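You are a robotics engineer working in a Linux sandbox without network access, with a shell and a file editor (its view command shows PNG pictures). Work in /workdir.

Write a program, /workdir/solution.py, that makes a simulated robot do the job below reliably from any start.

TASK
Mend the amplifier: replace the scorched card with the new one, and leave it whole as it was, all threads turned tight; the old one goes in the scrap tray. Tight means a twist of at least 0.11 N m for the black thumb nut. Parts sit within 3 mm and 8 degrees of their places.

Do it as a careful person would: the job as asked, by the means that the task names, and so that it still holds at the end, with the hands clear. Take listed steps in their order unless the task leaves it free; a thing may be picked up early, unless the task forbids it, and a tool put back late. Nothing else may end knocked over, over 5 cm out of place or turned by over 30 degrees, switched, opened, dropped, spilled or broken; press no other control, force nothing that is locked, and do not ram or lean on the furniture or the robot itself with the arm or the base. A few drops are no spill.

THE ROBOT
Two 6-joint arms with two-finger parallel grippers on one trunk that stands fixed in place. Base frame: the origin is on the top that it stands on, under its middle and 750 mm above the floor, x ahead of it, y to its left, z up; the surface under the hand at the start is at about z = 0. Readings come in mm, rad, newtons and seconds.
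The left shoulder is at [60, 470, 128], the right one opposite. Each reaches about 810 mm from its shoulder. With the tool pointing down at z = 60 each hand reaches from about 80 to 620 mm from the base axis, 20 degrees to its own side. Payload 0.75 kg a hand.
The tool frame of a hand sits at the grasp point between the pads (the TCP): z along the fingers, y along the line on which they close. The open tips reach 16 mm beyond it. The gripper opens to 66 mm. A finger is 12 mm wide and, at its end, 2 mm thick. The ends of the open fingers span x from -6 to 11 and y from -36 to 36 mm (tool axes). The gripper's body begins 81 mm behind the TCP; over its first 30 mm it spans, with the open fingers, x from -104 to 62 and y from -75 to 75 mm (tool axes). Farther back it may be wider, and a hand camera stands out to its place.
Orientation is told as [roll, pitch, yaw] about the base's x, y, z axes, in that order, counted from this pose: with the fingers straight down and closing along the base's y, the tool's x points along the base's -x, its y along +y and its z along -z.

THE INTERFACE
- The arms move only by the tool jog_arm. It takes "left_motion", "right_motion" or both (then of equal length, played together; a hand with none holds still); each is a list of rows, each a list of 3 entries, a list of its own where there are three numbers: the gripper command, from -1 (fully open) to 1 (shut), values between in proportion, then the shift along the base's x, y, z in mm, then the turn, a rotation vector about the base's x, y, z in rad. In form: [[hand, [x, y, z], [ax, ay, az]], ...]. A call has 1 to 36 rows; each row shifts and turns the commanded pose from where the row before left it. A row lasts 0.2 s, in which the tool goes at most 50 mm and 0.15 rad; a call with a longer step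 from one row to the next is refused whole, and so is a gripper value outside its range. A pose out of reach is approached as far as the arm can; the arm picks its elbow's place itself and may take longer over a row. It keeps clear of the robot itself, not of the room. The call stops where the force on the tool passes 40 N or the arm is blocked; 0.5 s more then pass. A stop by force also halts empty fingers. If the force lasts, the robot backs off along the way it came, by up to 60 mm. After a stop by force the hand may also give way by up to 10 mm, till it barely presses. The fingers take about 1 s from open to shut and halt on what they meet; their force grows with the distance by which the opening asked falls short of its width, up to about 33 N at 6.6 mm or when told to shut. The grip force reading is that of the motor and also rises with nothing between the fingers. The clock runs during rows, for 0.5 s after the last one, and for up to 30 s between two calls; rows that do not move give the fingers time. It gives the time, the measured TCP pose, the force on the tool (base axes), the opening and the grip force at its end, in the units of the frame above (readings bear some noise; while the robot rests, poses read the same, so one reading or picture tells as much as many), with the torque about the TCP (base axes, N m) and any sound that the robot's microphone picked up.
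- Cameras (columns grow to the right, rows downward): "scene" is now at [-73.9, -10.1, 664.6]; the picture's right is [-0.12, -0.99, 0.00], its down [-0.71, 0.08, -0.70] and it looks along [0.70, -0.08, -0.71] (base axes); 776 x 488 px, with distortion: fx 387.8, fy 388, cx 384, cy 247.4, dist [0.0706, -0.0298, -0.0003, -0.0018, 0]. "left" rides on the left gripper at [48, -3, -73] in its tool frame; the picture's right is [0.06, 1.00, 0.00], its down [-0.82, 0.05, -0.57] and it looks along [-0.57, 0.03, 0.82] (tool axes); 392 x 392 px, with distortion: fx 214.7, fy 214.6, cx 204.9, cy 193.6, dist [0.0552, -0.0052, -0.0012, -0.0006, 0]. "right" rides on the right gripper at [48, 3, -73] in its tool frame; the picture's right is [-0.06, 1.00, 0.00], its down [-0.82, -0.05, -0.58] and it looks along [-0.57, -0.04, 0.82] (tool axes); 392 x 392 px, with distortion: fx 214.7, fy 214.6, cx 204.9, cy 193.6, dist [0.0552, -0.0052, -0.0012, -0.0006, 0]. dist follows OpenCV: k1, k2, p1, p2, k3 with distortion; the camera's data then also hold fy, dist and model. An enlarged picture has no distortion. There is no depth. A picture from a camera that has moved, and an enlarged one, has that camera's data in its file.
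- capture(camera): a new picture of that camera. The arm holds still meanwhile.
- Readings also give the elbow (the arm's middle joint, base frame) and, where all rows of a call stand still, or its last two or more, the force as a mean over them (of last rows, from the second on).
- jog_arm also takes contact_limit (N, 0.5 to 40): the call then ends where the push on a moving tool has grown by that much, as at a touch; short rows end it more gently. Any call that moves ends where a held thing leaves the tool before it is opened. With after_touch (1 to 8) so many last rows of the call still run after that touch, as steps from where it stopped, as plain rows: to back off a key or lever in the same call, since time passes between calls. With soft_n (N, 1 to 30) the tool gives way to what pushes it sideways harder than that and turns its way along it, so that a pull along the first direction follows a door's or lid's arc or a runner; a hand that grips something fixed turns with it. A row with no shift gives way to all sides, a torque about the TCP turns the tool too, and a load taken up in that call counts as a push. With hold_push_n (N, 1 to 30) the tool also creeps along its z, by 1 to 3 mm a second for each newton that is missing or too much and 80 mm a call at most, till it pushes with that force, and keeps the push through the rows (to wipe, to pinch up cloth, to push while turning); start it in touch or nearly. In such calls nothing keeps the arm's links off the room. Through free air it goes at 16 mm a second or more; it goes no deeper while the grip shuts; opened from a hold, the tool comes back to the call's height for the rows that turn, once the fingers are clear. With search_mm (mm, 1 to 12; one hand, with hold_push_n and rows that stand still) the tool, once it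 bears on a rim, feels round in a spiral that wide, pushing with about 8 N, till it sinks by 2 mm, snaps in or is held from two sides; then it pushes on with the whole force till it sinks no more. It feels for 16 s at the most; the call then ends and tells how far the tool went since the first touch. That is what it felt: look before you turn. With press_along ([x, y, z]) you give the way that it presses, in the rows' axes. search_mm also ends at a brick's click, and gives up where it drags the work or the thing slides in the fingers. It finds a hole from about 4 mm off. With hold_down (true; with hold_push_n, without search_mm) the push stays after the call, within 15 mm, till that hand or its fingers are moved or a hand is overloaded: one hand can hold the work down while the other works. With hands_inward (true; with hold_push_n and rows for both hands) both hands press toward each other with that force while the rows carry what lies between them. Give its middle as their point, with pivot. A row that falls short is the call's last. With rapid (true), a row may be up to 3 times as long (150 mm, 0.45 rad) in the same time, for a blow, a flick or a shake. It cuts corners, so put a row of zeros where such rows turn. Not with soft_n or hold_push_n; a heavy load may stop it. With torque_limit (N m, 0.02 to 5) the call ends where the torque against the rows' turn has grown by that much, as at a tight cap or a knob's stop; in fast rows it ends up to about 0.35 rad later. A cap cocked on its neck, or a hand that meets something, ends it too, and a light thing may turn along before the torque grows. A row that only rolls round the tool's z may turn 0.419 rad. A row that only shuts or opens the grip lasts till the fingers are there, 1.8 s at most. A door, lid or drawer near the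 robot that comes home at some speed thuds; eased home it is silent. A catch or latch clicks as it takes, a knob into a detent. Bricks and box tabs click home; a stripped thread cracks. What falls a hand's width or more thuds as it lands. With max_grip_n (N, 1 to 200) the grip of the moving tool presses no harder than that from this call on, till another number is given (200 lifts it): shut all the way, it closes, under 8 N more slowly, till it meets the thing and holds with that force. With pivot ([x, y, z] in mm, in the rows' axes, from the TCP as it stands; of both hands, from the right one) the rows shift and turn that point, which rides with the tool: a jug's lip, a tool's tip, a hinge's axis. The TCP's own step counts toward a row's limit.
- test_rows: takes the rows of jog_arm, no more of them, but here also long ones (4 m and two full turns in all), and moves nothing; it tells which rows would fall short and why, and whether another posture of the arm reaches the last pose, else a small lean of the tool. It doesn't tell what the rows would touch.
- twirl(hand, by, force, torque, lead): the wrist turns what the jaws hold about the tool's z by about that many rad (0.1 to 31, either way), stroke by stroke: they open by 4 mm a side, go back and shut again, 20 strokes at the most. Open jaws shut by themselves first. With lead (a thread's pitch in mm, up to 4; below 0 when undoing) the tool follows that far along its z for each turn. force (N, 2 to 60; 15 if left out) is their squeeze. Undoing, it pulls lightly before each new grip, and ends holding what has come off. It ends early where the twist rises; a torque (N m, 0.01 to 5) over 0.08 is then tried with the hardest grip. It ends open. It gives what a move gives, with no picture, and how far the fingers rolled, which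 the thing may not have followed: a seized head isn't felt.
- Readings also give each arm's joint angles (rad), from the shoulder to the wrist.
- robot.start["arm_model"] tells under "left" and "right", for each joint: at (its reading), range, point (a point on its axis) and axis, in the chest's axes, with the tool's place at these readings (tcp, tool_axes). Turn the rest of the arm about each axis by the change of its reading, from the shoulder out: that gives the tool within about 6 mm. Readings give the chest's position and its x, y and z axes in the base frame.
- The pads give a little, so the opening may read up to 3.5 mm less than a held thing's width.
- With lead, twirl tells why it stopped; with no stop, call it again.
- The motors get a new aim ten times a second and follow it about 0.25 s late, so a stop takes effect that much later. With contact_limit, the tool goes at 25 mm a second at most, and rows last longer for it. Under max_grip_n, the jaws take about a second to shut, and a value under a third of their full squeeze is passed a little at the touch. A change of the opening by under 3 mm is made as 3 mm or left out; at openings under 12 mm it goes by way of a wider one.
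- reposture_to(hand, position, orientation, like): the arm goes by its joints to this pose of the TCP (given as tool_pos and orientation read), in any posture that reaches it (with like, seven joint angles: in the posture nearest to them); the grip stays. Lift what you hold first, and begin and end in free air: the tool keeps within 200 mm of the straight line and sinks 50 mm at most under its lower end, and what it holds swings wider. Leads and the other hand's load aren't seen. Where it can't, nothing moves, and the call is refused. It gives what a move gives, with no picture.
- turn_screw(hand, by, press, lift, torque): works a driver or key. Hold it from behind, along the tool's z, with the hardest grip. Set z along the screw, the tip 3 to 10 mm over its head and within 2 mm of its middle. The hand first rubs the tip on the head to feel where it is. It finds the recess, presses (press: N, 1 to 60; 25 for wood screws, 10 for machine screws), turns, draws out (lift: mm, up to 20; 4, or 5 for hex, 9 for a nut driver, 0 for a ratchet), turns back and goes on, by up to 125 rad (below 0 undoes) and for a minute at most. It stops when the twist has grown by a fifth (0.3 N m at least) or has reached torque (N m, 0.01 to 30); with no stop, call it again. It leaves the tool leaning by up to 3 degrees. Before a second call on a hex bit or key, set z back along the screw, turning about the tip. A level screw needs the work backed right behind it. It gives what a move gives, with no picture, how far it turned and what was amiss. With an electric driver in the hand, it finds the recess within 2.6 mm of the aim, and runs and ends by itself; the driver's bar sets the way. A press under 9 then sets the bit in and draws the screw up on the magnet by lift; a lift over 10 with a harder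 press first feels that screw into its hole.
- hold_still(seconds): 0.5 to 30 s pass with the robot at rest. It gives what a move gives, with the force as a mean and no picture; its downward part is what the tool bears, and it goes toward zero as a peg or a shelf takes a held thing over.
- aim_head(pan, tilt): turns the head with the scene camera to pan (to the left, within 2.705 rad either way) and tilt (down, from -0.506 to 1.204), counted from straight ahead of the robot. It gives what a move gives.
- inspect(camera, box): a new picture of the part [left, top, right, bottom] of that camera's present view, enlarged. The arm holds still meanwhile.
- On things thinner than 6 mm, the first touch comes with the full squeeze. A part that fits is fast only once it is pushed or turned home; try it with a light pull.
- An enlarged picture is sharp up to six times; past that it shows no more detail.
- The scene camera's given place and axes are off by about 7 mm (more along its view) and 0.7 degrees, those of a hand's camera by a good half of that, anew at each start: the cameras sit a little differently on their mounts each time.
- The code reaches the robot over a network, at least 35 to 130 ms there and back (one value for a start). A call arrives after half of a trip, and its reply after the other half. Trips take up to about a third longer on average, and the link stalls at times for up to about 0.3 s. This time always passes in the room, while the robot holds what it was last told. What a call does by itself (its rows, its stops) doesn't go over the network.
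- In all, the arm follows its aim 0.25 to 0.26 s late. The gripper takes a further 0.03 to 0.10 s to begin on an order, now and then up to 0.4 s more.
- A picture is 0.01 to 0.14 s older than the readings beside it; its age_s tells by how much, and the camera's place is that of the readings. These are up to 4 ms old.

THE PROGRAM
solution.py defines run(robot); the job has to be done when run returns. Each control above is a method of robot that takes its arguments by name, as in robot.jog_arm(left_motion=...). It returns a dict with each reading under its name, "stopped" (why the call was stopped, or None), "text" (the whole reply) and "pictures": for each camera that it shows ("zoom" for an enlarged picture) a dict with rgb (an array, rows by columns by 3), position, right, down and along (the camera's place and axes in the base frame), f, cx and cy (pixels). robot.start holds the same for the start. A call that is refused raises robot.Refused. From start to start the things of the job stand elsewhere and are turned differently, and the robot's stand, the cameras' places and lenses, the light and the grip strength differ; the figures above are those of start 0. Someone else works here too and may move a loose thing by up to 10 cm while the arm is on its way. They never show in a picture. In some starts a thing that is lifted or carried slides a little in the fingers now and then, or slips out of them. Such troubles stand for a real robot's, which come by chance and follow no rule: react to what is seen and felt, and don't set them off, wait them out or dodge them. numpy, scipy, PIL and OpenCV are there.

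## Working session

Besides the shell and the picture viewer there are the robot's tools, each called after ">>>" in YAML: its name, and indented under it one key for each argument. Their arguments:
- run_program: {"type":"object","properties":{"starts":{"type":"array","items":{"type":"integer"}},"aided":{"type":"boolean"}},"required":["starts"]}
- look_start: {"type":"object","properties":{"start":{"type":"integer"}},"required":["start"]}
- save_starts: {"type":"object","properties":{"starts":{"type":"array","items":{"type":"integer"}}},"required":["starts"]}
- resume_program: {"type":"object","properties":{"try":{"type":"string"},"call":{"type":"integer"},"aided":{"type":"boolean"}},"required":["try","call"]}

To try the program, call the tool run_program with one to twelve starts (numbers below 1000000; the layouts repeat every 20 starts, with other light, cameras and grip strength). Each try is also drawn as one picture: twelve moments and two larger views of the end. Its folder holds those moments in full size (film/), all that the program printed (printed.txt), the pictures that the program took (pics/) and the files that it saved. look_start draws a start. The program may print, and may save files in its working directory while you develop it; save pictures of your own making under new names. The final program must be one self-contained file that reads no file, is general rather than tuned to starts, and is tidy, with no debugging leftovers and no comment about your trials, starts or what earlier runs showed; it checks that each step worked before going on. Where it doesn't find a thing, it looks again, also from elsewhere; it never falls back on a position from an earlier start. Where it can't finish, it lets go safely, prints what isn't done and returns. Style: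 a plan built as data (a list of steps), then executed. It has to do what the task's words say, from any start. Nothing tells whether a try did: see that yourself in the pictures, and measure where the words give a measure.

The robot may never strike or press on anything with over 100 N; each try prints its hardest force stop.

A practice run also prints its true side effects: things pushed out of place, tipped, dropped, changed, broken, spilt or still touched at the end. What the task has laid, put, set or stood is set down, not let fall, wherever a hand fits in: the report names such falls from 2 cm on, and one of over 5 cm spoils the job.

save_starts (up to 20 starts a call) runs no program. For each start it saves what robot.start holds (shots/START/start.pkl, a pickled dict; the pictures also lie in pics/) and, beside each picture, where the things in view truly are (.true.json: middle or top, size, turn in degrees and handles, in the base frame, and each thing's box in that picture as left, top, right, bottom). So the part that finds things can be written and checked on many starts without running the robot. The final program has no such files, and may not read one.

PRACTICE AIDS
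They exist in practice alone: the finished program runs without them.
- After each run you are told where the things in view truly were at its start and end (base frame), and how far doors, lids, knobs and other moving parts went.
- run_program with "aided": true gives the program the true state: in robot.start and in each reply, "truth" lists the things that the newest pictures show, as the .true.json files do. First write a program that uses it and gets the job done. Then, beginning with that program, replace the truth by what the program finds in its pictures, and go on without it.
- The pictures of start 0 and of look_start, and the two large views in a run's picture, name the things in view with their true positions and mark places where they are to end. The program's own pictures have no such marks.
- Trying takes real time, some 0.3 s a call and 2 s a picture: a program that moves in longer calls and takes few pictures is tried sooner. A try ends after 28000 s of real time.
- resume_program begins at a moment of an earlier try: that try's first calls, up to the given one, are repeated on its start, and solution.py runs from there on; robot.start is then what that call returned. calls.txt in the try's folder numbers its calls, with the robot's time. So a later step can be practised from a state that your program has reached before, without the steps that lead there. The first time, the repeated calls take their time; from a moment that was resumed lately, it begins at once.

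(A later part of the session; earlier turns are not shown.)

```bash
cd /workdir; cat src/60_job*; cat src/70_plan*
```

```text
# ----------------------------------------------------------------------- job

TRAVEL = 130                                  # the TCP's height on its way from place to place
STROKE = 2 * WRIST_END
PITCH = 0.8 / (2 * np.pi)                     # of the studs' thread, in mm a rad
TIGHT = 0.14                                  # the growth in twist that ends the tightening
THREAD = 5.0                                  # how far a nut rises until it is free
HANDOVER = frame((200, 0, 150), turn(Z * np.pi / 2) @ turn(-Y * np.pi / 4)) @ frame((0, 0, -30))
PATCHES = [(20, 190), (190, 60), (20, 400), (-200, 170), (20, -100), (-200, -100), (190, 300)]
LOOKOUTS = [(130, 50), (130, -70), (80, 200), (-70, 190), (0, 340), (-140, 40), (-140, -90),
            (-240, 170)]
PROBES = [(0, 0), (1.4, 0), (-1.4, 0), (0, 1.4), (0, -1.4)]


class Hands:
    """What the robot knows of the bench, and the moves that the steps have in common."""

    def __init__(self, robot):
        self.link = Link(robot)
        self.arms = self.link.arms
        self.parts = make_parts()
        self.amp = None           # the amplifier's pose
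        self.head = None          # a picture of the scene camera, with its true pose

    def amplifier(self):
        """The amplifier's shape as it is now."""
        closed = self.parts["lid"].seated
        shape = Shape() if closed else CASE
        for part in self.parts.values():
            if part.seated and closed == (part.seat[2, 3] > 60):
                shape = shape.plus(part.look.shape, part.stand)
        return shape

    def overview(self, point=None, radius=None):
        """A picture of the scene camera, whole or round a point."""
        eye = self.head.pose
        box = None if point is None else self.head.box_around(carry(inv(eye), point), radius)
        view = self.link.view("scene", box)
        view.pose = eye
        return view

    def relocate(self):
        """Looks with the scene camera where the amplifier is now; returns whether it is seen."""
        view = self.overview(self.amp[:3, 3], 230)
        shape, pose = self.amplifier(), self.amp
        for across, around in ((50, 0.2), (10, 0.05)):
            fit = locate([view], shape, inv(view.pose) @ pose,
                         (across, across, 2, 0.01, 0.01, around), (0, 0, 60), 6)
            pose = view.pose @ fit.pose
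            pose = flat(*pose[:2, 3], 0, yaw_of(pose))
        if fit.share > 0.5:
            self.amp = pose
        return fit.share > 0.5

    def hand_view(self, arm, point=None, radius=None, of=None):
        """A picture of a hand's camera, which knows what the hand's load hides."""
        view = arm.view(point, radius)
        view.solids = [(inv(arm.mount) @ part.held, part.look.shape.boxes)
                       for part in self.parts.values()
                       if part.side == arm.side and part.held is not None and part is not of]
        return view

    def fix(self, arm, doubt=4):
        """Corrects the arm's pose by where its camera sees the amplifier."""
        view = self.hand_view(arm)
        pivot = carry(inv(self.amp), at_height(arm.pose, 65)[:3, 3])
        fit = locate([view], self.amplifier(), inv(view.pose) @ self.amp,
                     (doubt, doubt, 2 + doubt / 3, 0.04, 0.04, 0.04), pivot)
        if fit.share < 0.35 or fit.matched < 40:
            raise Trouble("the amplifier isn't where it was")
        arm.correct(self.amp @ inv(fit.pose) @ inv(arm.mount))

    def sight(self, part, pose, across, up):
        """The part's pose as its hand sees it, near a given one."""
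        look = part.look
        size = norm(look.shape.arrays[0] - look.blob).max()
        view = self.hand_view(self.arms[part.side], carry(pose, look.blob), size + 12, part)
        doubt = (across, across, up, look.tilt, look.tilt, min(look.swing + 0.004, 0.04))
        fit, *twins = [locate([view], look.shape, inv(view.pose) @ pose @ twin, doubt, look.blob)
                       for twin in (frame(), *look.twins)]
        fit = max([fit] + [twin for twin in twins if twin.score > 1.08 * fit.score],
                  key=lambda fit: fit.score)
        if not is_good(fit, look):
            raise part.missed("isn't seen where it should be")
        return view.pose @ fit.pose

    def gauge(self, part):
        """Measures how the part sits in the hand."""
        self.check_hold(part)
        tool = self.arms[part.side].pose
        part.held = inv(tool) @ self.sight(part, tool @ part.held, 2, 2)

    def holds(self, part):
        return part.held is not None and abs(self.arms[part.side].gap - part.grip.width) < 2.5

    def check_hold(self, part):
        if not self.holds(part):
            raise Trouble(f"the {part.name} isn't in the hand")

    def go_home(self, arm):
        if not arm.busy and norm(arm.pose[:3, 3] - arm.home[:3, 3]) > 40:
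            arm.travel(arm.home, TRAVEL + 20)

    def arm_for(self, part):
        """The part's arm, with the other one out of its way."""
        if part.side is None:
            part.side = "left" if (self.amp @ part.seat)[1, 3] > 0 else "right"
        self.go_home(self.arms["right" if part.side == "left" else "left"])
        return self.arms[part.side]

    def awkwardness(self, part, tool, opening):
        """How badly a tool pose suits the reach of the part's arm and the amplifier's bulk."""
        arm, half = self.arms[part.side], opening / 2
        outline = carry(inv(self.amp) @ tool, [(x, side * y, z) for side in (-1, 1) for x, y, z in (
            (-6, half + 3, 16), (11, half + 3, 16), (-10, half + 12, -5), (14, half + 12, -5),
            (-12, half + 20, -25), (17, half + 20, -25), (-20, half + 32, -50),
            (20, half + 32, -50), (-104, 75, -81), (62, 75, -81), (-104, 0, -81), (62, 0, -60))])
        slack = min(*arm.slack(tool), *arm.slack(backed(tool, 28)))
        inside = np.min([72, 99, 78] - abs(outline), axis=1)
        if not self.parts["lid"].seated and self.is_at_amplifier(tool):
            inside = np.minimum(inside, np.max(abs(outline[:, :2]) - [58, 80], axis=1))
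        outward = tool[:3, 0] @ (arm.chain.points[0] - tool[:3, 3]) / 600
        return 20 * (slack < 0) - 4 * min(slack, 0.3) + np.maximum(inside, 0).sum() + 0.3 * outward

    def best_grip(self, part, pose):
        """The part's pose, turned as makes no difference to it, and the handiest grip on it."""
        choices = []
        for grip, angle in itertools.product(part.grips, part.turns):
            turned = pose @ spin(Z * angle)
            tool = turned @ grip.pose
            if tool[2, 2] < 0:
                choices.append((self.awkwardness(part, tool, grip.opening) + 3 * grip.makeshift
                                + 6 * np.arccos(min(-tool[2, 2], 1)) + abs(angle), turned, grip))
        return min(choices, key=lambda choice: choice[0])[1:]

    def handiest(self, part, spot):
        """The pose in which the held part is best set down on a spot, with the same side up."""
        turns = part.turns if part.turns[1:] else np.arange(-1, 3) * np.pi / 2
        flip = FLIP if (self.arms[part.side].pose @ part.held)[2, 2] < 0 else frame()
        angle = min(turns, key=lambda angle: abs(angle) + self.awkwardness(
            part, spot @ spin(Z * angle) @ flip @ inv(part.held), part.grip.opening))
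        return spot @ spin(Z * angle) @ flip

    def nearest_grip(self, part, pose):
        """The grip on the part that the hand is lined up with."""
        seen = inv(self.arms[part.side].pose) @ pose
        return min(part.grips, key=lambda grip: norm(turn_of(seen @ grip.pose)))

    def is_at_amplifier(self, pose):
        return np.all(abs((inv(self.amp) @ pose)[:2, 3]) < (70, 100))

    def is_at_leaflet(self, pose):
        """Whether a pose is behind the tray on the right, where the parts are only pictured."""
        x, y = (inv(self.amp) @ pose)[:2, 3]
        return x > 145 and y < 30

    def loose(self, part, view, stances, radius):
        """The poses at which a picture shows the part, rather than one of its like."""
        others = [self.parts[name] for name in NUTS if part.name in NUTS and name != part.name]
        taken = [self.amp @ nut.seat if nut.seated else self.arms[nut.side].as_true(nut.place)
                 for nut in others]
        floor = 50 if self.parts["lid"].seated else -10
        return [pose for pose in recognise(view, part.look, stances, radius, 6 if taken else 4)
                if (pose[2, 3] > floor or not self.is_at_amplifier(pose))
                and not self.is_at_leaflet(pose)
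                and all(norm(pose[:2, 3] - other[:2, 3]) > 19 for other in taken)]

    def hints(self, part):
        """Poses near which a loose part may stand, the likeliest first."""
        arm = self.arms[part.side]
        patches = [[self.amp @ frame((x, arm.sign * y, 4))] for x, y in PATCHES]
        if part.place is not None:
            patches.insert(0, part.stances(arm.as_true(part.place)))
            yield patches[0][0]
        for stances in patches:
            self.go_home(arm)
            yield from self.loose(part, self.overview(stances[0][:3, 3], 170), stances, 170)[:1]
        for x, y in LOOKOUTS:
            patch = self.amp @ frame((x, arm.sign * y, 4))
            lookout = pointing_down(patch[:3, 3] + (-10, 0, TRAVEL + 30))
            arm.travel(arm.reachable(lookout), TRAVEL + 30)
            yield from self.loose(part, self.hand_view(arm), [patch], 130)[:1]

    def find(self, part):
        """Brings the part's hand over it, wherever it stands loose, and returns its pose."""
        arm = self.arm_for(part)
        for pose in self.hints(part):
            for _ in range(3):
                hint, grip = self.best_grip(part, pose)
                tool = hint @ grip.pose
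                way = max(TRAVEL + part.look.size - 10 - tool[2, 3], 70) / -tool[2, 2]
                arm.travel(arm.reachable(backed(tool, way)), TRAVEL)
                view = self.hand_view(arm, carry(hint, part.look.blob), 100 + part.look.size)
                poses = self.loose(part, view, part.stances(hint), 120)
                if not poses:
                    break
                pose = min(poses, key=lambda found: norm(found[:2, 3] - hint[:2, 3]) // 20)
                part.place, miss = arm.as_read(pose), difference(hint, pose)
                if norm(miss[:3]) < 25 and norm([*miss[3:5], wrap(miss[5], part.period)]) < 0.4:
                    return pose
        part.fallen = True
        raise part.missed("is nowhere to be seen")

    def close_on(self, part, pose, grip):
        """Goes the last way to a grip on the part and shuts the fingers."""
        arm = self.arms[part.side]
        arm.move(pose @ grip.pose, 7)
        arm.settle(pose @ grip.pose, FAIR)
        arm.jaws(0)
        part.grip, part.held = grip, inv(arm.pose) @ pose
        part.seated = part.seated and arm.gap > 3
        self.check_hold(part)

    def let_go(self, part):
        """Opens the fingers and draws them clear."""
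        arm = self.arms[part.side]
        arm.jaws(part.grip.opening)
        part.held, part.fallen = None, False
        arm.move(shifted(arm.pose, Z * 20), 10)

    def pick_up(self, part):
        """The arm that holds the loose part; picks it up if it is not in the hand."""
        arm = self.arm_for(part)
        if not self.holds(part):
            self.note_loss(part)
            arm.open_to(part.grips[0].opening)
            pose, grip = self.best_grip(part, self.find(part))
            arm.open_to(grip.opening)
            arm.travel(backed(pose @ grip.pose, 28), TRAVEL, 9 if part.fallen else 22)
            pose = self.sight(part, pose, 4, 2)
            arm.move(backed(pose @ self.nearest_grip(part, pose).pose, 12), 8)
            pose = self.sight(part, pose, 2, 1)
            grip = self.nearest_grip(part, pose)
            arm.open_to(grip.opening)
            self.close_on(part, pose, grip)
            arm.move(backed(arm.pose, 26), 7, free=False)
            self.gauge(part)
        return arm

    def hold(self, part):
        """The arm that holds the loose part in a grip that is fit for work."""
        self.pick_up(part)
        if part.grip.makeshift:
            self.put_aside(part)
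        return self.pick_up(part)

    def over_seat(self, part, goal):
        """Brings the part's hand just over a pose at the amplifier, looking as it comes down."""
        arm = self.arm_for(part)
        arm.travel(arm.reachable(at_height(goal, TRAVEL)), TRAVEL)
        self.fix(arm, 8)
        arm.move(goal, 15)
        self.fix(arm)
        return arm

    def seat_of(self, part):
        """The pose of the part's seat; for a nut, turned so that the camera looks inward."""
        x, y = part.seat[:2, 3]
        return self.amp @ part.seat @ spin(Z * np.arctan2(-y, -x) * (part.name in NUTS))

    def grasp(self, part, wrist=None):
        """Takes hold of a seated part; of a nut, with the wrist at an angle."""
        seat, grip = shifted(self.seat_of(part), Z * part.rise / 2), part.grips[0]
        self.arm_for(part).open_to(grip.opening)
        arm = self.over_seat(part, shifted(seat @ grip.pose, Z * (18 + part.lead * part.fallen)))
        part.seated = not part.fallen
        if wrist is not None:
            arm.glide(arm.turning_wrist(wrist))
            seat = flat(*seat[:3, 3], heading(arm.pose))
        self.close_on(part, seat, grip)
        part.seated, part.fallen = True, False
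        return arm

    def rises(self, arm, lift, pace=4):
        """Lifts the hand a little; whether it has followed or is held back."""
        start = arm.pose
        for extra in (0, 2):
            arm.move(shifted(start, Z * (lift + extra)), pace, free=False)
            if arm.pose[2, 3] - start[2, 3] > max(lift / 2, lift - 6):
                return True
        return False

    def set_down(self, part, spot):
        """Lowers the held part onto a spot until that bears it, and lets go."""
        arm, goal = self.arms[part.side], spot @ inv(part.held)
        if norm(arm.pose[:2, 3] - goal[:2, 3]) > 15:
            arm.travel(shifted(goal, Z * 14), TRAVEL)
        else:
            arm.move(shifted(goal, Z * 14), 15)
        self.check_hold(part)
        for depth in (4, 8, 12, 16):
            arm.move(shifted(goal, -Z * depth), 4, free=False)
            if arm.pose[2, 3] > goal[2, 3] - depth + 2.5:
                break
        part.place = arm.as_read(arm.pose @ part.held)
        self.let_go(part)

    def put_aside(self, part):
        """Sees to it that the part stands loose, away from the amplifier."""
        if part.held is None and not part.fallen:
            self.find(part)
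            return
        arm = self.pick_up(part)
        for _ in range(2):
            view = self.overview()
            for x, y, z in part.spots:
                spot = self.amp @ frame((x, arm.sign * y, z))
                if is_plain(view, spot, *part.room):
                    self.set_down(part, self.handiest(part, spot))
< truncated lines 310-343 >
...arm.pose, shift)), 10)
                self.fix(arm)
            with contextlib.suppress(Trouble):
                if self.sight(part, seat, 0.8, 4)[2, 3] - seat[2, 3] < tolerance:
                    return True
        return False

    def note_loss(self, part):
        """Takes note that the part is no longer held, and of where it has most likely come down."""
        if part.held is not None and not part.seated:
            pose = self.arms[part.side].pose @ part.held
            level = part.seat[2, 3] if part.seat is not None and self.is_at_amplifier(pose) else 4
            lying = self.parts[part.lying or part.name]
            lying.place = self.arms[lying.side].as_read(flat(*pose[:2, 3], level, yaw_of(pose)))
            if part.lying and not part.fallen:      # a card may have dropped into the socket
                part.seated = part.fallen = norm((pose - self.amp @ part.seat)[:2, 3]) < 15
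            lying.fallen = True
        part.held = None


class Job(Hands):
    """The steps. Each can be begun again after a trouble."""

    def get_ready(self):
        for arm in self.arms.values():
            arm.reposture(arm.home)
        look = Look(self.amplifier(), "blue", (0, 0, 66), 80, 50, np.pi / 2, 120)
        for pan in (0, 0.4, -0.4):
            self.link.call("aim_head", pan=pan, tilt=0.95)
            self.head, ahead = self.link.view("scene"), flat(340, 450 * pan, 0)
            poses = recognise(self.overview(ahead[:3, 3], 260), look, [ahead], 220, up=8)
            if poses:
                break
        else:
            raise Trouble("the amplifier is nowhere to be seen")
        self.amp = flat(*poses[0][:2, 3], 0, yaw_of(poses[0]))
        self.head.pose = self.amp @ inv(poses[0]) @ self.head.pose
        for arm in self.arms.values():
            for x, y in ((-120, 320), (-180, 260), (-60, 360)):
                arm.travel(pointing_down(carry(self.amp, (x, arm.sign * y, 150))), 150)
                if arm.calibrate():
                    break
            else:
                raise Trouble("the fingertips don't stand out in the picture")
            arm.travel(pointing_down(carry(self.amp, (-30, arm.sign * 70, 160))), 160)
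            self.fix(arm, 16)
            self.go_home(arm)

    def unscrew(self, nut):
        if not nut.seated:
            return
        arm = self.grasp(nut, WRIST_END)
        rows = arm.rolling(-1, 0.12) + arm.rolling(1 - STROKE)
        while nut.rise < 2 * THREAD:
            arm.glide(rows)
            self.check_hold(nut)
            nut.rise += PITCH * STROKE
            if nut.rise > THREAD:
                top = carry(self.amp @ nut.seat, Z * THREAD)
                nut.held = inv(arm.pose) @ flat(*top, heading(arm.pose))
                start = arm.pose
                if self.rises(arm, 5) and (arm.read("force")[2] > -10 or nut.rise > 1.5 * THREAD):
                    nut.seated = False
                    self.rises(arm, 10)
                    return
                arm.move(start, 4, free=False)
                arm.glide(arm.turning_wrist(-WRIST_END))
            rows = (arm.gripping(31) + arm.rows(shifted(arm.command, Z * PITCH * STROKE))
                    + arm.rolling(STROKE) + arm.gripping(0) + arm.rolling(-STROKE))
        raise Trouble(f"the {nut.name} doesn't come off")

    def lift_off(self, part):
        if part.seated:
            arm = self.grasp(part)
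            part.seated = False
            if not self.rises(arm, part.lead + 8):
                part.seated = True
                raise Trouble(f"the {part.name} doesn't come off")
            self.check_hold(part)

    def pull_out(self, card):
        """The left hand holds the amplifier down by its transformer while the right one pulls."""
        if not card.seated:
            return
        rest = self.parts["transformer"]
        goal = self.amp @ rest.seat @ rest.grips[0].pose
        self.arm_for(rest).jaws(0)
        helper = self.over_seat(rest, shifted(goal, Z * 12))
        helper.move(shifted(goal, -Z * 4), 4, free=False)
        helper.push(helper.pose, -Z * 22)
        helper.busy = True
        arm = self.grasp(card)
        start = arm.pose
        for force in (*range(3, 25, 2), *range(25, 38)):
            arm.push(at_height(start, arm.pose[2, 3] + 0.5), Z * force)
            if self.height(card) > card.lead:
                break
        self.check_hold(card)
        self.fix(arm)
        if self.height(card) < card.lead - 3:
            raise Trouble("the card doesn't come out of its socket")
        card.seated = helper.busy = False
        arm.move(self.aim(card, max(45, self.height(card))), 8, free=False)
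        helper.move(shifted(helper.pose, (0, 10, 30)), 8, free=False)

    def scrap(self, card):
        fallen, tray = self.parts[card.lying], self.parts["scrap tray"]
        if not self.holds(card):
            self.note_loss(card)
            self.pull_out(card)
        card = card if self.holds(card) else fallen
        arm = self.pick_up(card)
        pose = self.best_grip(tray, self.find(tray))[0]
        spot = self.handiest(card, flat(*pose[:2, 3], 50, yaw_of(pose)))
        arm.travel(spot @ inv(card.held), TRAVEL)
        pose = self.sight(tray, pose, 5, 2)
        self.set_down(card, flat(*pose[:2, 3], 9, yaw_of(spot)))
        arm.move(shifted(arm.pose, Z * 40))
        view = arm.view()
        floor = view.project(carry(inv(view.pose), grid(pose @ frame((0, 0, 12)), 40, 52, 2)))
        dark = (sample(view.tone("red", 1), floor) < 25) & (sample(view.hidden, floor) < 0.5)
        if dark.sum() < 100:
            fallen.place, fallen.fallen = card.place, True
            raise Trouble("the scorched card isn't in the scrap tray")

    def hand_over(self, card):
        """The left hand picks the new card up as it lies, and the right takes it by its top."""
        lying, taker = self.parts[card.lying], self.arms[card.side]
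        giver, by_front = self.hold(lying), lying.held[2, 2] > 0
        giver.travel(HANDOVER @ spin(Z * np.pi * by_front) @ inv(lying.held @ LYING), 160)
        self.gauge(lying)
        pose = giver.pose @ lying.held @ LYING
        taker.open_to(card.grips[0].opening)
        taker.travel(backed(pose @ card.grips[0].pose, 45), 190)
        pose = self.sight(card, pose, 5, 4)
        taker.move(backed(pose @ card.grips[0].pose, 20), 10)
        pose = self.sight(card, pose, 2, 2)
        self.close_on(card, pose, card.grips[0])
        giver.jaws(66)
        lying.held = None
        giver.move(backed(giver.pose, 70))
        self.gauge(card)

    def plug_in(self, card):
        arm = self.arms[card.side]
        if card.seated:
            self.grasp(card)
        else:
            if not self.holds(card):
                self.note_loss(card)
                self.hand_over(card)
            self.over_seat(card, self.aim(card, card.lead + 12))
            self.gauge(card)
            arm.move(self.aim(card, card.lead + 3), 8)
            self.fix(arm)
            self.link.heard = ""
            self.engage(card)
        for force in range(5, 31, 2):
            arm.push(shifted(arm.pose, -Z * 0.5), -Z * force)
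            if "snap" in self.link.heard:
                break
        else:
            if self.rises(arm, 5):
                card.seated = False
                raise Trouble("the card doesn't snap home")
        card.seated = True
        self.let_go(card)
        if not self.looks_seated(card, 2):
            self.link.heard = ""
            raise Trouble("the card stands too high")

    def put_on(self, part):
        """Lowers the bar onto its pins or the lid onto its studs."""
        arm = self.arm_for(part)
        self.lift_off(part)
        if part.name == "lid":
            if part.held is not None or part.fallen:
                self.put_aside(part)
            self.over_seat(part, shifted(self.amp @ part.seat @ part.grips[0].pose, Z * 13))
            self.hold(part)
            arm.travel(self.aim(part, part.lead + 6), TRAVEL)
        else:
            self.hold(part)
            self.over_seat(part, self.aim(part, part.lead + 5))
        self.gauge(part)
        arm.move(self.aim(part, -4, self.engage(part)), 3, free=False)
        if self.height(part) > 2.5:
            raise Trouble(f"the {part.name} doesn't go all the way down")
        part.seated = True
        self.let_go(part)
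        if not self.looks_seated(part, 3):
            raise Trouble(f"the {part.name} doesn't sit right")

    def start_thread(self, nut):
        """Presses the nut lightly on its stud and turns it, until it has sunk into the thread."""
        if nut.seated:
            return
        self.hold(nut)
        arm = self.over_seat(nut, self.aim(nut, nut.lead + 8))
        self.gauge(nut)
        stud = (self.amp @ nut.seat)[:3, 3]
        arm.glide(arm.turning_wrist(-WRIST_END))
        for probe in PROBES:
            arm.glide(arm.turning_wrist(0.8 - WRIST_END))
            above = pointing_down(stud + (*probe, nut.lead + 1.5), heading(arm.pose))
            above = above @ frame(-nut.held[:3, 3])
            arm.move(above, 5)
            arm.settle(above, FINE)
            arm.move(shifted(above, -Z * 8), 3, free=False)
            if self.height(nut) > THREAD + 0.6:
                arm.rub(4)
            nut.seated, nut.rise = True, THREAD - PITCH * (STROKE - 0.8)
            arm.glide(arm.rolling(WRIST_END - arm.joints[5]))
            if self.height(nut) < THREAD + 0.6:
                self.let_go(nut)
                return
            arm.glide(arm.turning_wrist(-WRIST_END))
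            nut.seated = False
            arm.move(above, 4, free=False)
            self.gauge(nut)
        raise Trouble(f"the {nut.name} doesn't take the thread")

    def run_down(self, nut):
        """Turns the nut, slowly near its seat, till it stops even in a fresh grip, if it does."""
        arm = self.grasp(nut, -WRIST_END)
        while nut.rise > -THREAD / 2:
            start = arm.joints[5]
            rate = 0.418 if nut.rise > PITCH * STROKE else 0.17
            stopped = arm.send(arm.rolling(WRIST_END - start, rate), torque_limit=0.06)
            nut.rise -= PITCH * (arm.joints[5] - start)
            if stopped:
                arm.glide(arm.easing() + arm.gripping(31) + arm.rolling(-arm.joints[5])
                          + arm.gripping(0) + arm.rolling(-0.8, 0.12))
                self.check_hold(nut)
                stopped = arm.send(arm.rolling(2.4, 0.15), torque_limit=TIGHT)
                nut.rise -= PITCH * arm.joints[5]
                if stopped and "torque" in stopped:
                    return True
            arm.glide(arm.gripping(31) + arm.rolling(-WRIST_END - arm.joints[5]) + arm.gripping(0))
            self.check_hold(nut)
        return False

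    def tighten(self, nut):
        self.start_thread(nut)
        tight, arm = self.run_down(nut), self.arms[nut.side]
        self.let_go(nut)
        arm.reposture(arm.reachable(at_height(self.seat_of(nut) @ nut.grips[0].pose, 112)))
        self.fix(arm)
        if not (tight and nut.rise < THREAD / 3 and self.looks_seated(nut, THREAD)):
            nut.rise = max(nut.rise, 0)
            self.unscrew(nut)
            raise Trouble(f"the {nut.name} doesn't run down on its thread")
        nut.rise = 0

    def stand_clear(self):
        for arm in self.arms.values():
            self.go_home(arm)
        if not self.relocate():
            raise Trouble("the amplifier doesn't look whole")

    def recover(self):
        """Takes the hands out of the work, with what they hold loose, and looks afresh."""
        loads = {}
        for part in self.parts.values():
            if part.seated and part.held is not None and self.height(part) > part.lead:
                part.seated = False
            if self.holds(part) and not part.seated:
                loads[part.side], part.grip = part, part.grip._replace(makeshift=True)
            else:
                self.note_loss(part)
        for arm in sorted(self.arms.values(), key=lambda arm: (arm.side in loads, arm.busy)):
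            arm.busy = False
            if arm.side not in loads:
                arm.jaws(max(arm.gap + 8, 36) if arm.grip > 0 else arm.gap)
                arm.move(arm.reachable(backed(arm.pose, 25)), 8, free=False)
            arm.move(arm.reachable(at_height(arm.pose, max(arm.pose[2, 3], TRAVEL + 20))), 15,
                     free=False)
            self.go_home(arm)
            arm.reposture(arm.home)
        if self.amp is not None:
            self.relocate()

    def give_up(self):
        """Sets down what the hands hold, and takes them out of the work."""
        self.recover()
        for part in self.parts.values():
            if self.holds(part):
                arm = self.arms[part.side]
                self.set_down(part, self.amp @ frame((-40, arm.sign * 350, 5)))
                self.go_home(arm)
# ---------------------------------------------------------------------- plan

class Step(NamedTuple):
    words: str
    action: object
    part: str = None


PLAN = [
    Step("find the amplifier", Job.get_ready),
    *[step for nut in NUTS for step in (Step(f"undo the {nut}", Job.unscrew, nut),
                                        Step(f"put the {nut} aside", Job.put_aside, nut))],
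    Step("lift off the lid", Job.lift_off, "lid"),
    Step("put the lid aside", Job.put_aside, "lid"),
    Step("lift off the retainer bar", Job.lift_off, "bar"),
    Step("put the retainer bar aside", Job.put_aside, "bar"),
    Step("pull out the scorched card", Job.pull_out, "scorched card"),
    Step("put the scorched card in the scrap tray", Job.scrap, "scorched card"),
    Step("plug in the new card", Job.plug_in, "new card"),
    Step("put the retainer bar on", Job.put_on, "bar"),
    Step("put the lid on", Job.put_on, "lid"),
    *[step for nut in NUTS for step in (Step(f"start the {nut}", Job.start_thread, nut),
                                        Step(f"tighten the {nut}", Job.tighten, nut))],
    Step("stand clear and look the amplifier over", Job.stand_clear),
]
ATTEMPTS = 8


def perform(job, step, troubles):
    """Tries a step until it has worked; returns whether it has."""
    for attempt in range(ATTEMPTS):
        try:
            if attempt:
                job.recover()
            step.action(job, *[job.parts[step.part]] if step.part else [])
            return True
        except troubles as trouble:
            print(f"Trouble while trying to {step.words}: {trouble}")
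    return False


def run(robot):
    job, troubles = Job(robot), (Trouble, robot.Refused, ValueError, IndexError)
    for done, step in enumerate(PLAN):
        if not perform(job, step, troubles):
            print("Not done:", "; ".join(step.words for step in PLAN[done:]))
            try:
                job.give_up()
            except troubles as trouble:
                print("The hands could not be cleared:", trouble)
            return
    print("The amplifier is mended.")
```

View /workdir/runs/030_start105/film.png

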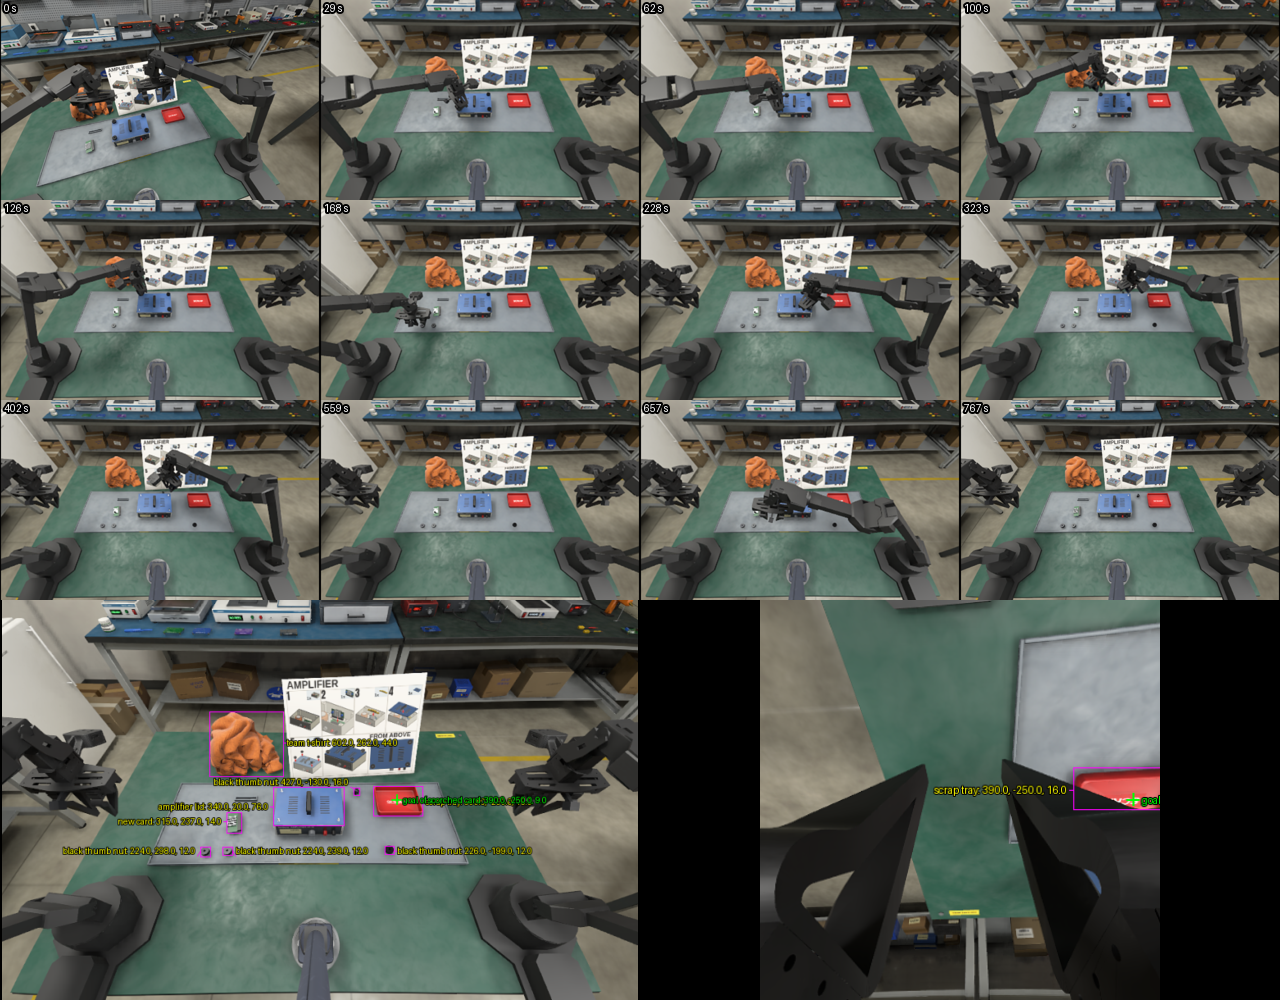

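```bash
cd /workdir; cat src/40_arm*; sed -n 305,346p src/60_job*; cat dev/mk.py
```

```text
# ---------------------------------------------------------------------- arms

JOINTS = [0, 1, 3, 4, 5, 6]
WEIGHT = np.array([[0, -15.3, -9.4, 2, 0.6, 0], [0, -5.2, 0, 0, 0, 0]]) * 1e-3
FRICTION = np.array([[4.7, 10.9, 6.5, 2.7, 3, 4.7], [0, 2.7, 0, 0, 0, 0]]) * 1e-3
JITTER = np.array([1.3, 2, 2.2, 1.8, 2.2, 2]) * 1e-3  # by which a joint that moves lands off
STIFFNESS = np.array([240, 190, 190, 50, 45, 30]) * 1e3   # of each joint, in N mm a rad
WRIST_END = 2.925                                     # the last joint's reach either way
FINE = (0.5, 0.5, 0.8, 0.012, 0.012, 0.012)
FAIR = (0.9, 0.9, 1.1, 0.018, 0.018, 0.025)


class Trouble(Exception):
    """A step has not worked as it should."""


class Link:
    """The robot, its arms, its newest readings and the sounds that it has heard."""

    def __init__(self, robot):
        self.robot, self.readings, self.heard = robot, robot.start, ""
        self.arms = {side: Arm(self, side) for side in ("left", "right")}

    def call(self, control, **arguments):
        reply = getattr(self.robot, control)(**arguments)
        if "time_s" in reply:
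            self.readings = reply
            self.heard += str(reply.get("heard") or "")
        return reply

    def view(self, camera, box=None):
        if box is None:
            return View(self.call("capture", camera=camera)["pictures"][camera])
        box = [int(round(edge)) for edge in box]
        return View(self.call("inspect", camera=camera, box=box)["pictures"]["zoom"])


class Chain:
    """Kinematics of one arm. The last joint counts as a roll about the tool's z."""

    def __init__(self, model, chest):
        axes = Rotation.from_matrix(np.array(model["tool_axes"]).T).as_matrix()
        self.tool = frame(np.array(model["tcp"]) + chest, axes)
        self.signs = np.r_[np.ones(5), np.sign(np.dot(model["axis"][6], axes[:, 2]))]
        self.zero = np.array(model["at"])[JOINTS] * self.signs
        self.points = np.array(model["point"])[JOINTS] + chest
        self.axes = np.array(model["axis"])[JOINTS] * self.signs[:, None]
        self.axes /= norm(self.axes)[:, None]
        self.limits = np.array(model["range"])[JOINTS]

    def forward(self, joints):
        """The tool's pose and its Jacobian."""
        pose, axes, points = np.eye(4), [], []
        for axis, point, angle in zip(self.axes, self.points, joints - self.zero):
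            axes.append(pose[:3, :3] @ axis)
            points.append(carry(pose, point))
            step = turn(axis * angle)
            pose = pose @ frame(point - step @ point, step)
        pose = pose @ self.tool
        return pose, np.vstack([np.cross(axes, pose[:3, 3] - np.array(points)).T, np.array(axes).T])

    def inverse(self, goal, joints):
        """The joint angles, near the given ones, that bring the tool to the goal."""
        joints, lever = np.array(joints, float), np.array([1, 1, 1, 200, 200, 200])
        for _ in range(40):
            pose, jacobian = self.forward(joints)
            miss = np.r_[goal[:3, 3] - pose[:3, 3], turn_of(goal @ inv(pose))] * lever
            if norm(miss) < 0.01:
                break
            jacobian = jacobian * lever[:, None]
            step = np.linalg.solve(jacobian.T @ jacobian + 20 * np.eye(6), jacobian.T @ miss)
            joints += step / max(1, abs(step).max() / 0.4)
        return joints

    def posture(self, goal):
        """The joint angles for a goal, with the elbow up and the wrist not flipped."""
        joints = self.zero.copy()
        for _ in range(2):
            joints[5] += yaw_of(inv(self.forward(joints)[0]) @ goal)
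            joints = self.inverse(goal, joints)
        joints[5] = wrap(joints[5])
        return joints

    def slack(self, goal):
        """How far, in rad, a goal keeps the arm from its reach and the wrist from its ends."""
        joints = self.posture(goal)
        if norm(self.forward(joints)[0][:3, 3] - goal[:3, 3]) > 0.5:
            return -1.0, -1.0
        return min(joints[2] - 0.55, 2.1 - joints[4]), WRIST_END - abs(joints[5])


class Arm:
    """One arm. Poses are true ones: the readings, corrected by what its camera has shown."""

    def __init__(self, link, side):
        self.link, self.side, self.sign = link, side, 1 if side == "left" else -1
        start = link.robot.start
        self.chain = Chain(start["arm_model"][side], np.array(start["chest position"]))
        self.home = pointing_down((230, self.sign * 450, 190))
        self.lens = View(start["pictures"][side])
        self.mount = inv(self.reading) @ self.lens.pose
        self.twist, self.shift = np.eye(3), np.zeros(3)
        self.command, self.grip, self.busy = self.reading, -1.0, False
        self.weight, self.friction = WEIGHT.copy(), FRICTION.copy()

    def read(self, name):
        return np.array(self.link.readings[f"{self.side}_{name}"])

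    @property
    def reading(self):
        axes = Rotation.from_euler("xyz", self.read("orientation")).as_matrix() @ FINGERS_DOWN
        return frame(self.read("tool_pos"), axes)

    @property
    def pose(self):
        return self.as_true(self.reading)

    @property
    def joints(self):
        angles = self.read("joint angles")[JOINTS] * self.chain.signs
        return self.chain.inverse(self.reading, angles)

    @property
    def gap(self):
        return float(self.read("finger_gap"))

    def as_true(self, reading):
        return frame(reading[:3, 3] + self.shift, self.twist @ reading[:3, :3])

    def as_read(self, pose):
        return frame(pose[:3, 3] - self.shift, self.twist.T @ pose[:3, :3])

    def correct(self, pose):
        """Takes note of where the tool truly is."""
        self.twist = pose[:3, :3] @ self.reading[:3, :3].T
        self.shift = pose[:3, 3] - self.reading[:3, 3]

    def lag(self, joints):
        """By how much the arm's weight, and by how much friction, holds each joint back."""
        radius = norm(self.chain.forward(joints)[0][:2, 3] - self.chain.points[0, :2])
        terms = np.array([1, (radius - 400) / 100])
        return terms @ self.weight, np.maximum(terms @ self.friction, 0.001)

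    def order(self, joints, way=0):
        """The command that holds the joints there, or brings them there moving that way."""
        sag, band = self.lag(joints)
        return self.chain.forward(joints + sag + way * band)[0]

    def learn(self, before, way):
        """Adapts the lag to how the joints have followed a move through free air."""
        joints = self.joints
        sag, band = self.lag(joints)
        strain = self.chain.inverse(self.command, joints) - joints - sag
        moved = way * (joints - before) > 0.0015
        way = np.where(moved, way, np.sign(strain))
        excess = np.clip(strain - way * band, -0.008, 0.008) * (moved | (abs(strain) > band))
        self.weight[0] += 0.35 * excess
        self.friction[0] += 0.25 * excess * way

    def rows(self, *commands):
        """Rows that lead through the commands, none longer than a row may be."""
        rows = []
        for command in commands:
            shift = command[:3, 3] - self.command[:3, 3]
            swing = turn_of(command @ inv(self.command))
            parts = int(max(norm(shift) / 48, norm(swing) / 0.147)) + 1
            rows += [[self.grip, (shift / parts).tolist(), (swing / parts).tolist()]] * parts
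            self.command = command
        return rows

    def gripping(self, gap):
        """The row that opens or shuts the fingers."""
        self.grip = float(np.clip(1 - gap / 33, -1, 1))
        return self.rows(self.command)

    def turning_wrist(self, angle):
        """The rows that bring the last joint to an angle, with the others at ease."""
        return self.easing() + self.rolling(angle - self.joints[5])

    def rolling(self, angle, rate=0.418):
        """The rows that turn the last joint alone."""
        count = int(abs(angle) / rate) + 1
        self.command = self.command @ spin(Z * angle)
        return [[self.grip, [0, 0, 0], (self.command[:3, 2] * angle / count).tolist()]] * count

    def send(self, rows, **options):
        for first in range(0, len(rows), 36):
            reply = self.link.call("jog_arm", **{f"{self.side}_motion": rows[first:first + 36]},
                                   **options)
            if reply["stopped"]:
                for arm in self.link.arms.values():
                    if arm is self or "force" in reply["stopped"]:
                        arm.command = arm.order(arm.joints)
                return reply["stopped"]
        return None

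    def glide(self, rows):
        """Sends rows that nothing should stop."""
        stopped = self.send(rows)
        if stopped:
            raise Trouble(stopped)

    def reposture(self, pose):
        """Goes to a pose through free air, and so learns the command anew."""
        joints = self.chain.posture(self.as_read(pose))
        command = self.order(joints)
        angles = Rotation.from_matrix(command[:3, :3] @ FINGERS_DOWN).as_euler("xyz")
        self.link.call("reposture_to", hand=self.side, position=command[:3, 3].tolist(),
                       orientation=angles.tolist(),
                       like=np.insert(joints * self.chain.signs, 2, 0).tolist())
        self.command = command

    def slack(self, goal):
        return self.chain.slack(self.as_read(goal))

    def check_reach(self, goal):
        if self.slack(goal)[0] < -0.4:
            raise Trouble("a place is out of reach")

    def reachable(self, goal):
        """The goal, leant toward the shoulder and drawn nearer to it as far as need be."""
        out = (goal[:3, 3] - self.chain.points[0]) * [1, 1, 0]
        out /= norm(out)
        for step in range(40):
            pose = frame(goal[:3, 3] - out * 10 * max(step - 8, 0),
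                         turn(np.cross(out, Z) * 0.05 * min(step, 8)) @ goal[:3, :3])
            if self.slack(pose)[0] >= 0:
                return pose
        raise Trouble("a place is out of reach")

    def line(self, joints, goal, pace):
        """Rows for a straight line with each joint's friction allowed for, and how it ends."""
        start, end = self.chain.forward(joints)[0], self.as_read(goal)
        shift, swing = end[:3, 3] - start[:3, 3], turn_of(end @ inv(start))
        count = int(max(norm(shift) / pace, norm(swing) / 0.12)) + 1
        rows = []
        for part in np.arange(1, count + 1) / count:
            ahead = self.chain.inverse(frame(start[:3, 3] + shift * part,
                                             turn(swing * part) @ start[:3, :3]), joints)
            way = np.sign(ahead - joints) * (abs(ahead - joints) * count > 0.003)
            rows += self.rows(self.order(ahead, way))
            joints = ahead
        return rows, joints, way

    def move(self, goal, pace=25.0, free=True):
        """A straight line at about pace mm a row."""
        self.check_reach(goal)
        before = self.joints
        rows, _, way = self.line(before, goal, pace)
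        self.glide(rows + self.rows(self.command))
        if free:
            self.learn(before, way)

    def push(self, goal, force):
        """Strains the joints so that the tool, held up at the goal, pushes with a force."""
        joints = self.chain.inverse(self.as_read(goal), self.joints)
        jacobian, force = self.chain.forward(joints)[1], self.twist.T @ force
        way = np.linalg.solve(jacobian, np.r_[force / norm(force), 0, 0, 0])
        command = self.order(joints + jacobian[:3].T @ force / STIFFNESS,
                             np.sign(way) * (abs(way) > 3e-4))
        self.glide(self.rows(command, command))

    def rub(self, force):
        """Pushes down with a force while the wrist wiggles the tool in a widening spiral."""
        self.push(self.pose, -Z * force)
        joints = self.chain.inverse(self.command, self.joints)
        spiral = [(0.008 + 0.001 * k) * np.array([0, 0, 0, np.cos(k), np.sin(k), np.sin(1.6 * k)])
                  for k in range(19)]
        self.glide(self.rows(*[self.chain.forward(joints + wiggle)[0] for wiggle in spiral],
                             self.command))

    def travel(self, goal, height, pace=22.0):
        """Up to a height, across with the wrist turned the way that is open, and down."""
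        self.check_reach(goal)
        joints, rows = self.joints, []
        above = self.reachable(at_height(goal, max(height, goal[2, 3])))
        if self.pose[2, 3] < height - 3:
            rows, joints, _ = self.line(joints, self.reachable(at_height(self.pose, height)), 30)
        angle = self.chain.posture(self.as_read(above))[5] - joints[5]
        if abs(angle) > 1.0:
            rows += self.rolling(angle)
            joints = joints + np.eye(6)[5] * angle
        across, joints, way = self.line(joints, above, 42)
        rows, before = rows + across, self.joints
        if goal[2, 3] < height - 3:
            rows += self.rows(self.command)
            before, (down, _, way) = joints, self.line(joints, goal, pace)
            rows += down
        self.glide(rows + self.rows(self.command))
        self.learn(before, way)

    def settle(self, goal, tolerance=FINE, tries=8):
        """Nudges as few joints as will do until the tool is within tolerance of the goal."""
        end, scale = self.as_read(goal), 1 / np.array(tolerance)
        for attempt in range(tries + 1):
            reading, joints = self.reading, self.joints
            miss = scale * np.r_[end[:3, 3] - reading[:3, 3], turn_of(end @ inv(reading))]
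            if miss @ miss < 2 or attempt == tries:
                return miss @ miss
            jacobian, choices = self.chain.forward(joints)[1] * scale[:, None], []
            for used in list(itertools.product((0, 1), repeat=6))[1:]:
                columns = jacobian * used
                step = np.linalg.lstsq(columns, miss, rcond=None)[0] * used
                choices.append((np.sum((miss - columns @ step) ** 2)
                                + np.sum((columns * JITTER) ** 2) / 2, step))
            step = np.clip(min(choices, key=lambda choice: choice[0])[1], -0.06, 0.06)
            self.glide(self.rows(*[self.order(joints + step, np.sign(step))] * 2))
            self.learn(joints, np.sign(step))

    def easing(self):
        """The row that takes the strain off the joints."""
        return self.rows(self.order(self.joints))

    def jaws(self, gap):
        """Opens or shuts the fingers with the joints at ease."""
        self.send(self.easing() + self.gripping(gap))

    def open_to(self, gap):
        if abs(self.gap - gap) > 3:
            self.jaws(gap)

    def view(self, point=None, radius=None):
        """A picture of the hand's camera, whole or round a point, with the fingers masked."""
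        eye = self.pose @ self.mount
        box = None if point is None else self.lens.box_around(carry(inv(eye), point), radius)
        view = self.link.view(self.side, box)
        view.pose = eye
        for side in (-1, 1):
            corners = finger_corners(self.gap, side)
            outline = [*corners, corners[-1] + side * 90 * Y, corners[0] + side * 90 * Y]
            view.hide(carry(inv(self.mount), outline), round(view.focal[0] / 90))
        return view

    def calibrate(self):
        """Finds the camera's place on the hand from the fingertips; returns whether they show."""
        self.jaws(30)
        view = self.link.view(self.side, (130, 105, 280, 255))
        fit = locate([view], finger_shape(self.gap), inv(self.mount),
                     (4.5, 4.5, 4.5, 0.003, 0.003, 0.003), (0, 0, 10))
        if fit.share > 0.6:
            self.mount = inv(fit.pose)
        return fit.share > 0.6


            view = self.overview()
            for x, y, z in part.spots:
                spot = self.amp @ frame((x, arm.sign * y, z))
                if is_plain(view, spot, *part.room):
                    self.set_down(part, self.handiest(part, spot))
                    self.sight(part, arm.as_true(part.place), 3, 1)
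                    return
            self.go_home(arm)
        raise Trouble(f"there is no room for the {part.name}")

    def height(self, part):
        """How far the held part is above its seat."""
        return (self.arms[part.side].pose @ part.held)[2, 3] - part.seat[2, 3]

    def aim(self, part, height, probe=(0, 0)):
        """The tool pose that has the held part so far over its seat."""
        return shifted(self.seat_of(part), (*probe, height)) @ inv(part.held)

    def engage(self, part):
        """Lowers the held part onto its pins or into its socket; returns where it went in."""
        arm = self.arms[part.side]
        for probe in PROBES:
            above = self.aim(part, part.lead + 2, probe)
            arm.move(above, 5)
            arm.settle(above, FINE)
            arm.move(self.aim(part, part.lead - 7, probe), 2.5, free=False)
            if self.height(part) > part.lead - 4:
                arm.rub(6)
            if self.height(part) < part.lead - 4:
                return probe
            self.rises(arm, 5)
        raise Trouble(f"the {part.name} doesn't go onto its seat")

    def looks_seated(self, part, tolerance):
        """Looks, from other places too if need be, whether the part is down on its seat."""
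        arm, seat = self.arms[part.side], self.amp @ part.seat
        for shift in ((0, 0, 0), (-8, 8, 10), (16, -16, 10)):
            if any(shift):
                arm.move(arm.reachable(shifted(arm.pose, shift)), 10)
                self.fix(arm)
            with contextlib.suppress(Trouble):
                if self.sight(part, seat, 0.8, 4)[2, 3] - seat[2, 3] < tolerance:
# usage: mk.py [extra.py|-] [run step]   -> solution.py (dev build);  mk.py final -> clean build
import sys,glob,pickle,zlib,base64
txt='\n\n\n'.join(open(f).read().strip('\n') for f in sorted(glob.glob('/workdir/src/*.py')))+'\n'
if sys.argv[1:]!=['final']:
    if len(sys.argv)>2:
        d=glob.glob('/workdir/runs/%s*'%sys.argv[2])[0]
        st=pickle.load(open(d+'/states.pkl','rb'))[int(sys.argv[3])]
        txt+='STATE=%r\n'%base64.b64encode(zlib.compress(st))
        print('resume',d.split('/')[-1],'call',pickle.loads(st)['calls'])
    txt+=open('/workdir/dev/full.py').read()
    if len(sys.argv)>1 and sys.argv[1]!='-': txt+=open(sys.argv[1]).read()
compile(txt,'s','exec')
open('/workdir/solution.py','w').write(txt)
```

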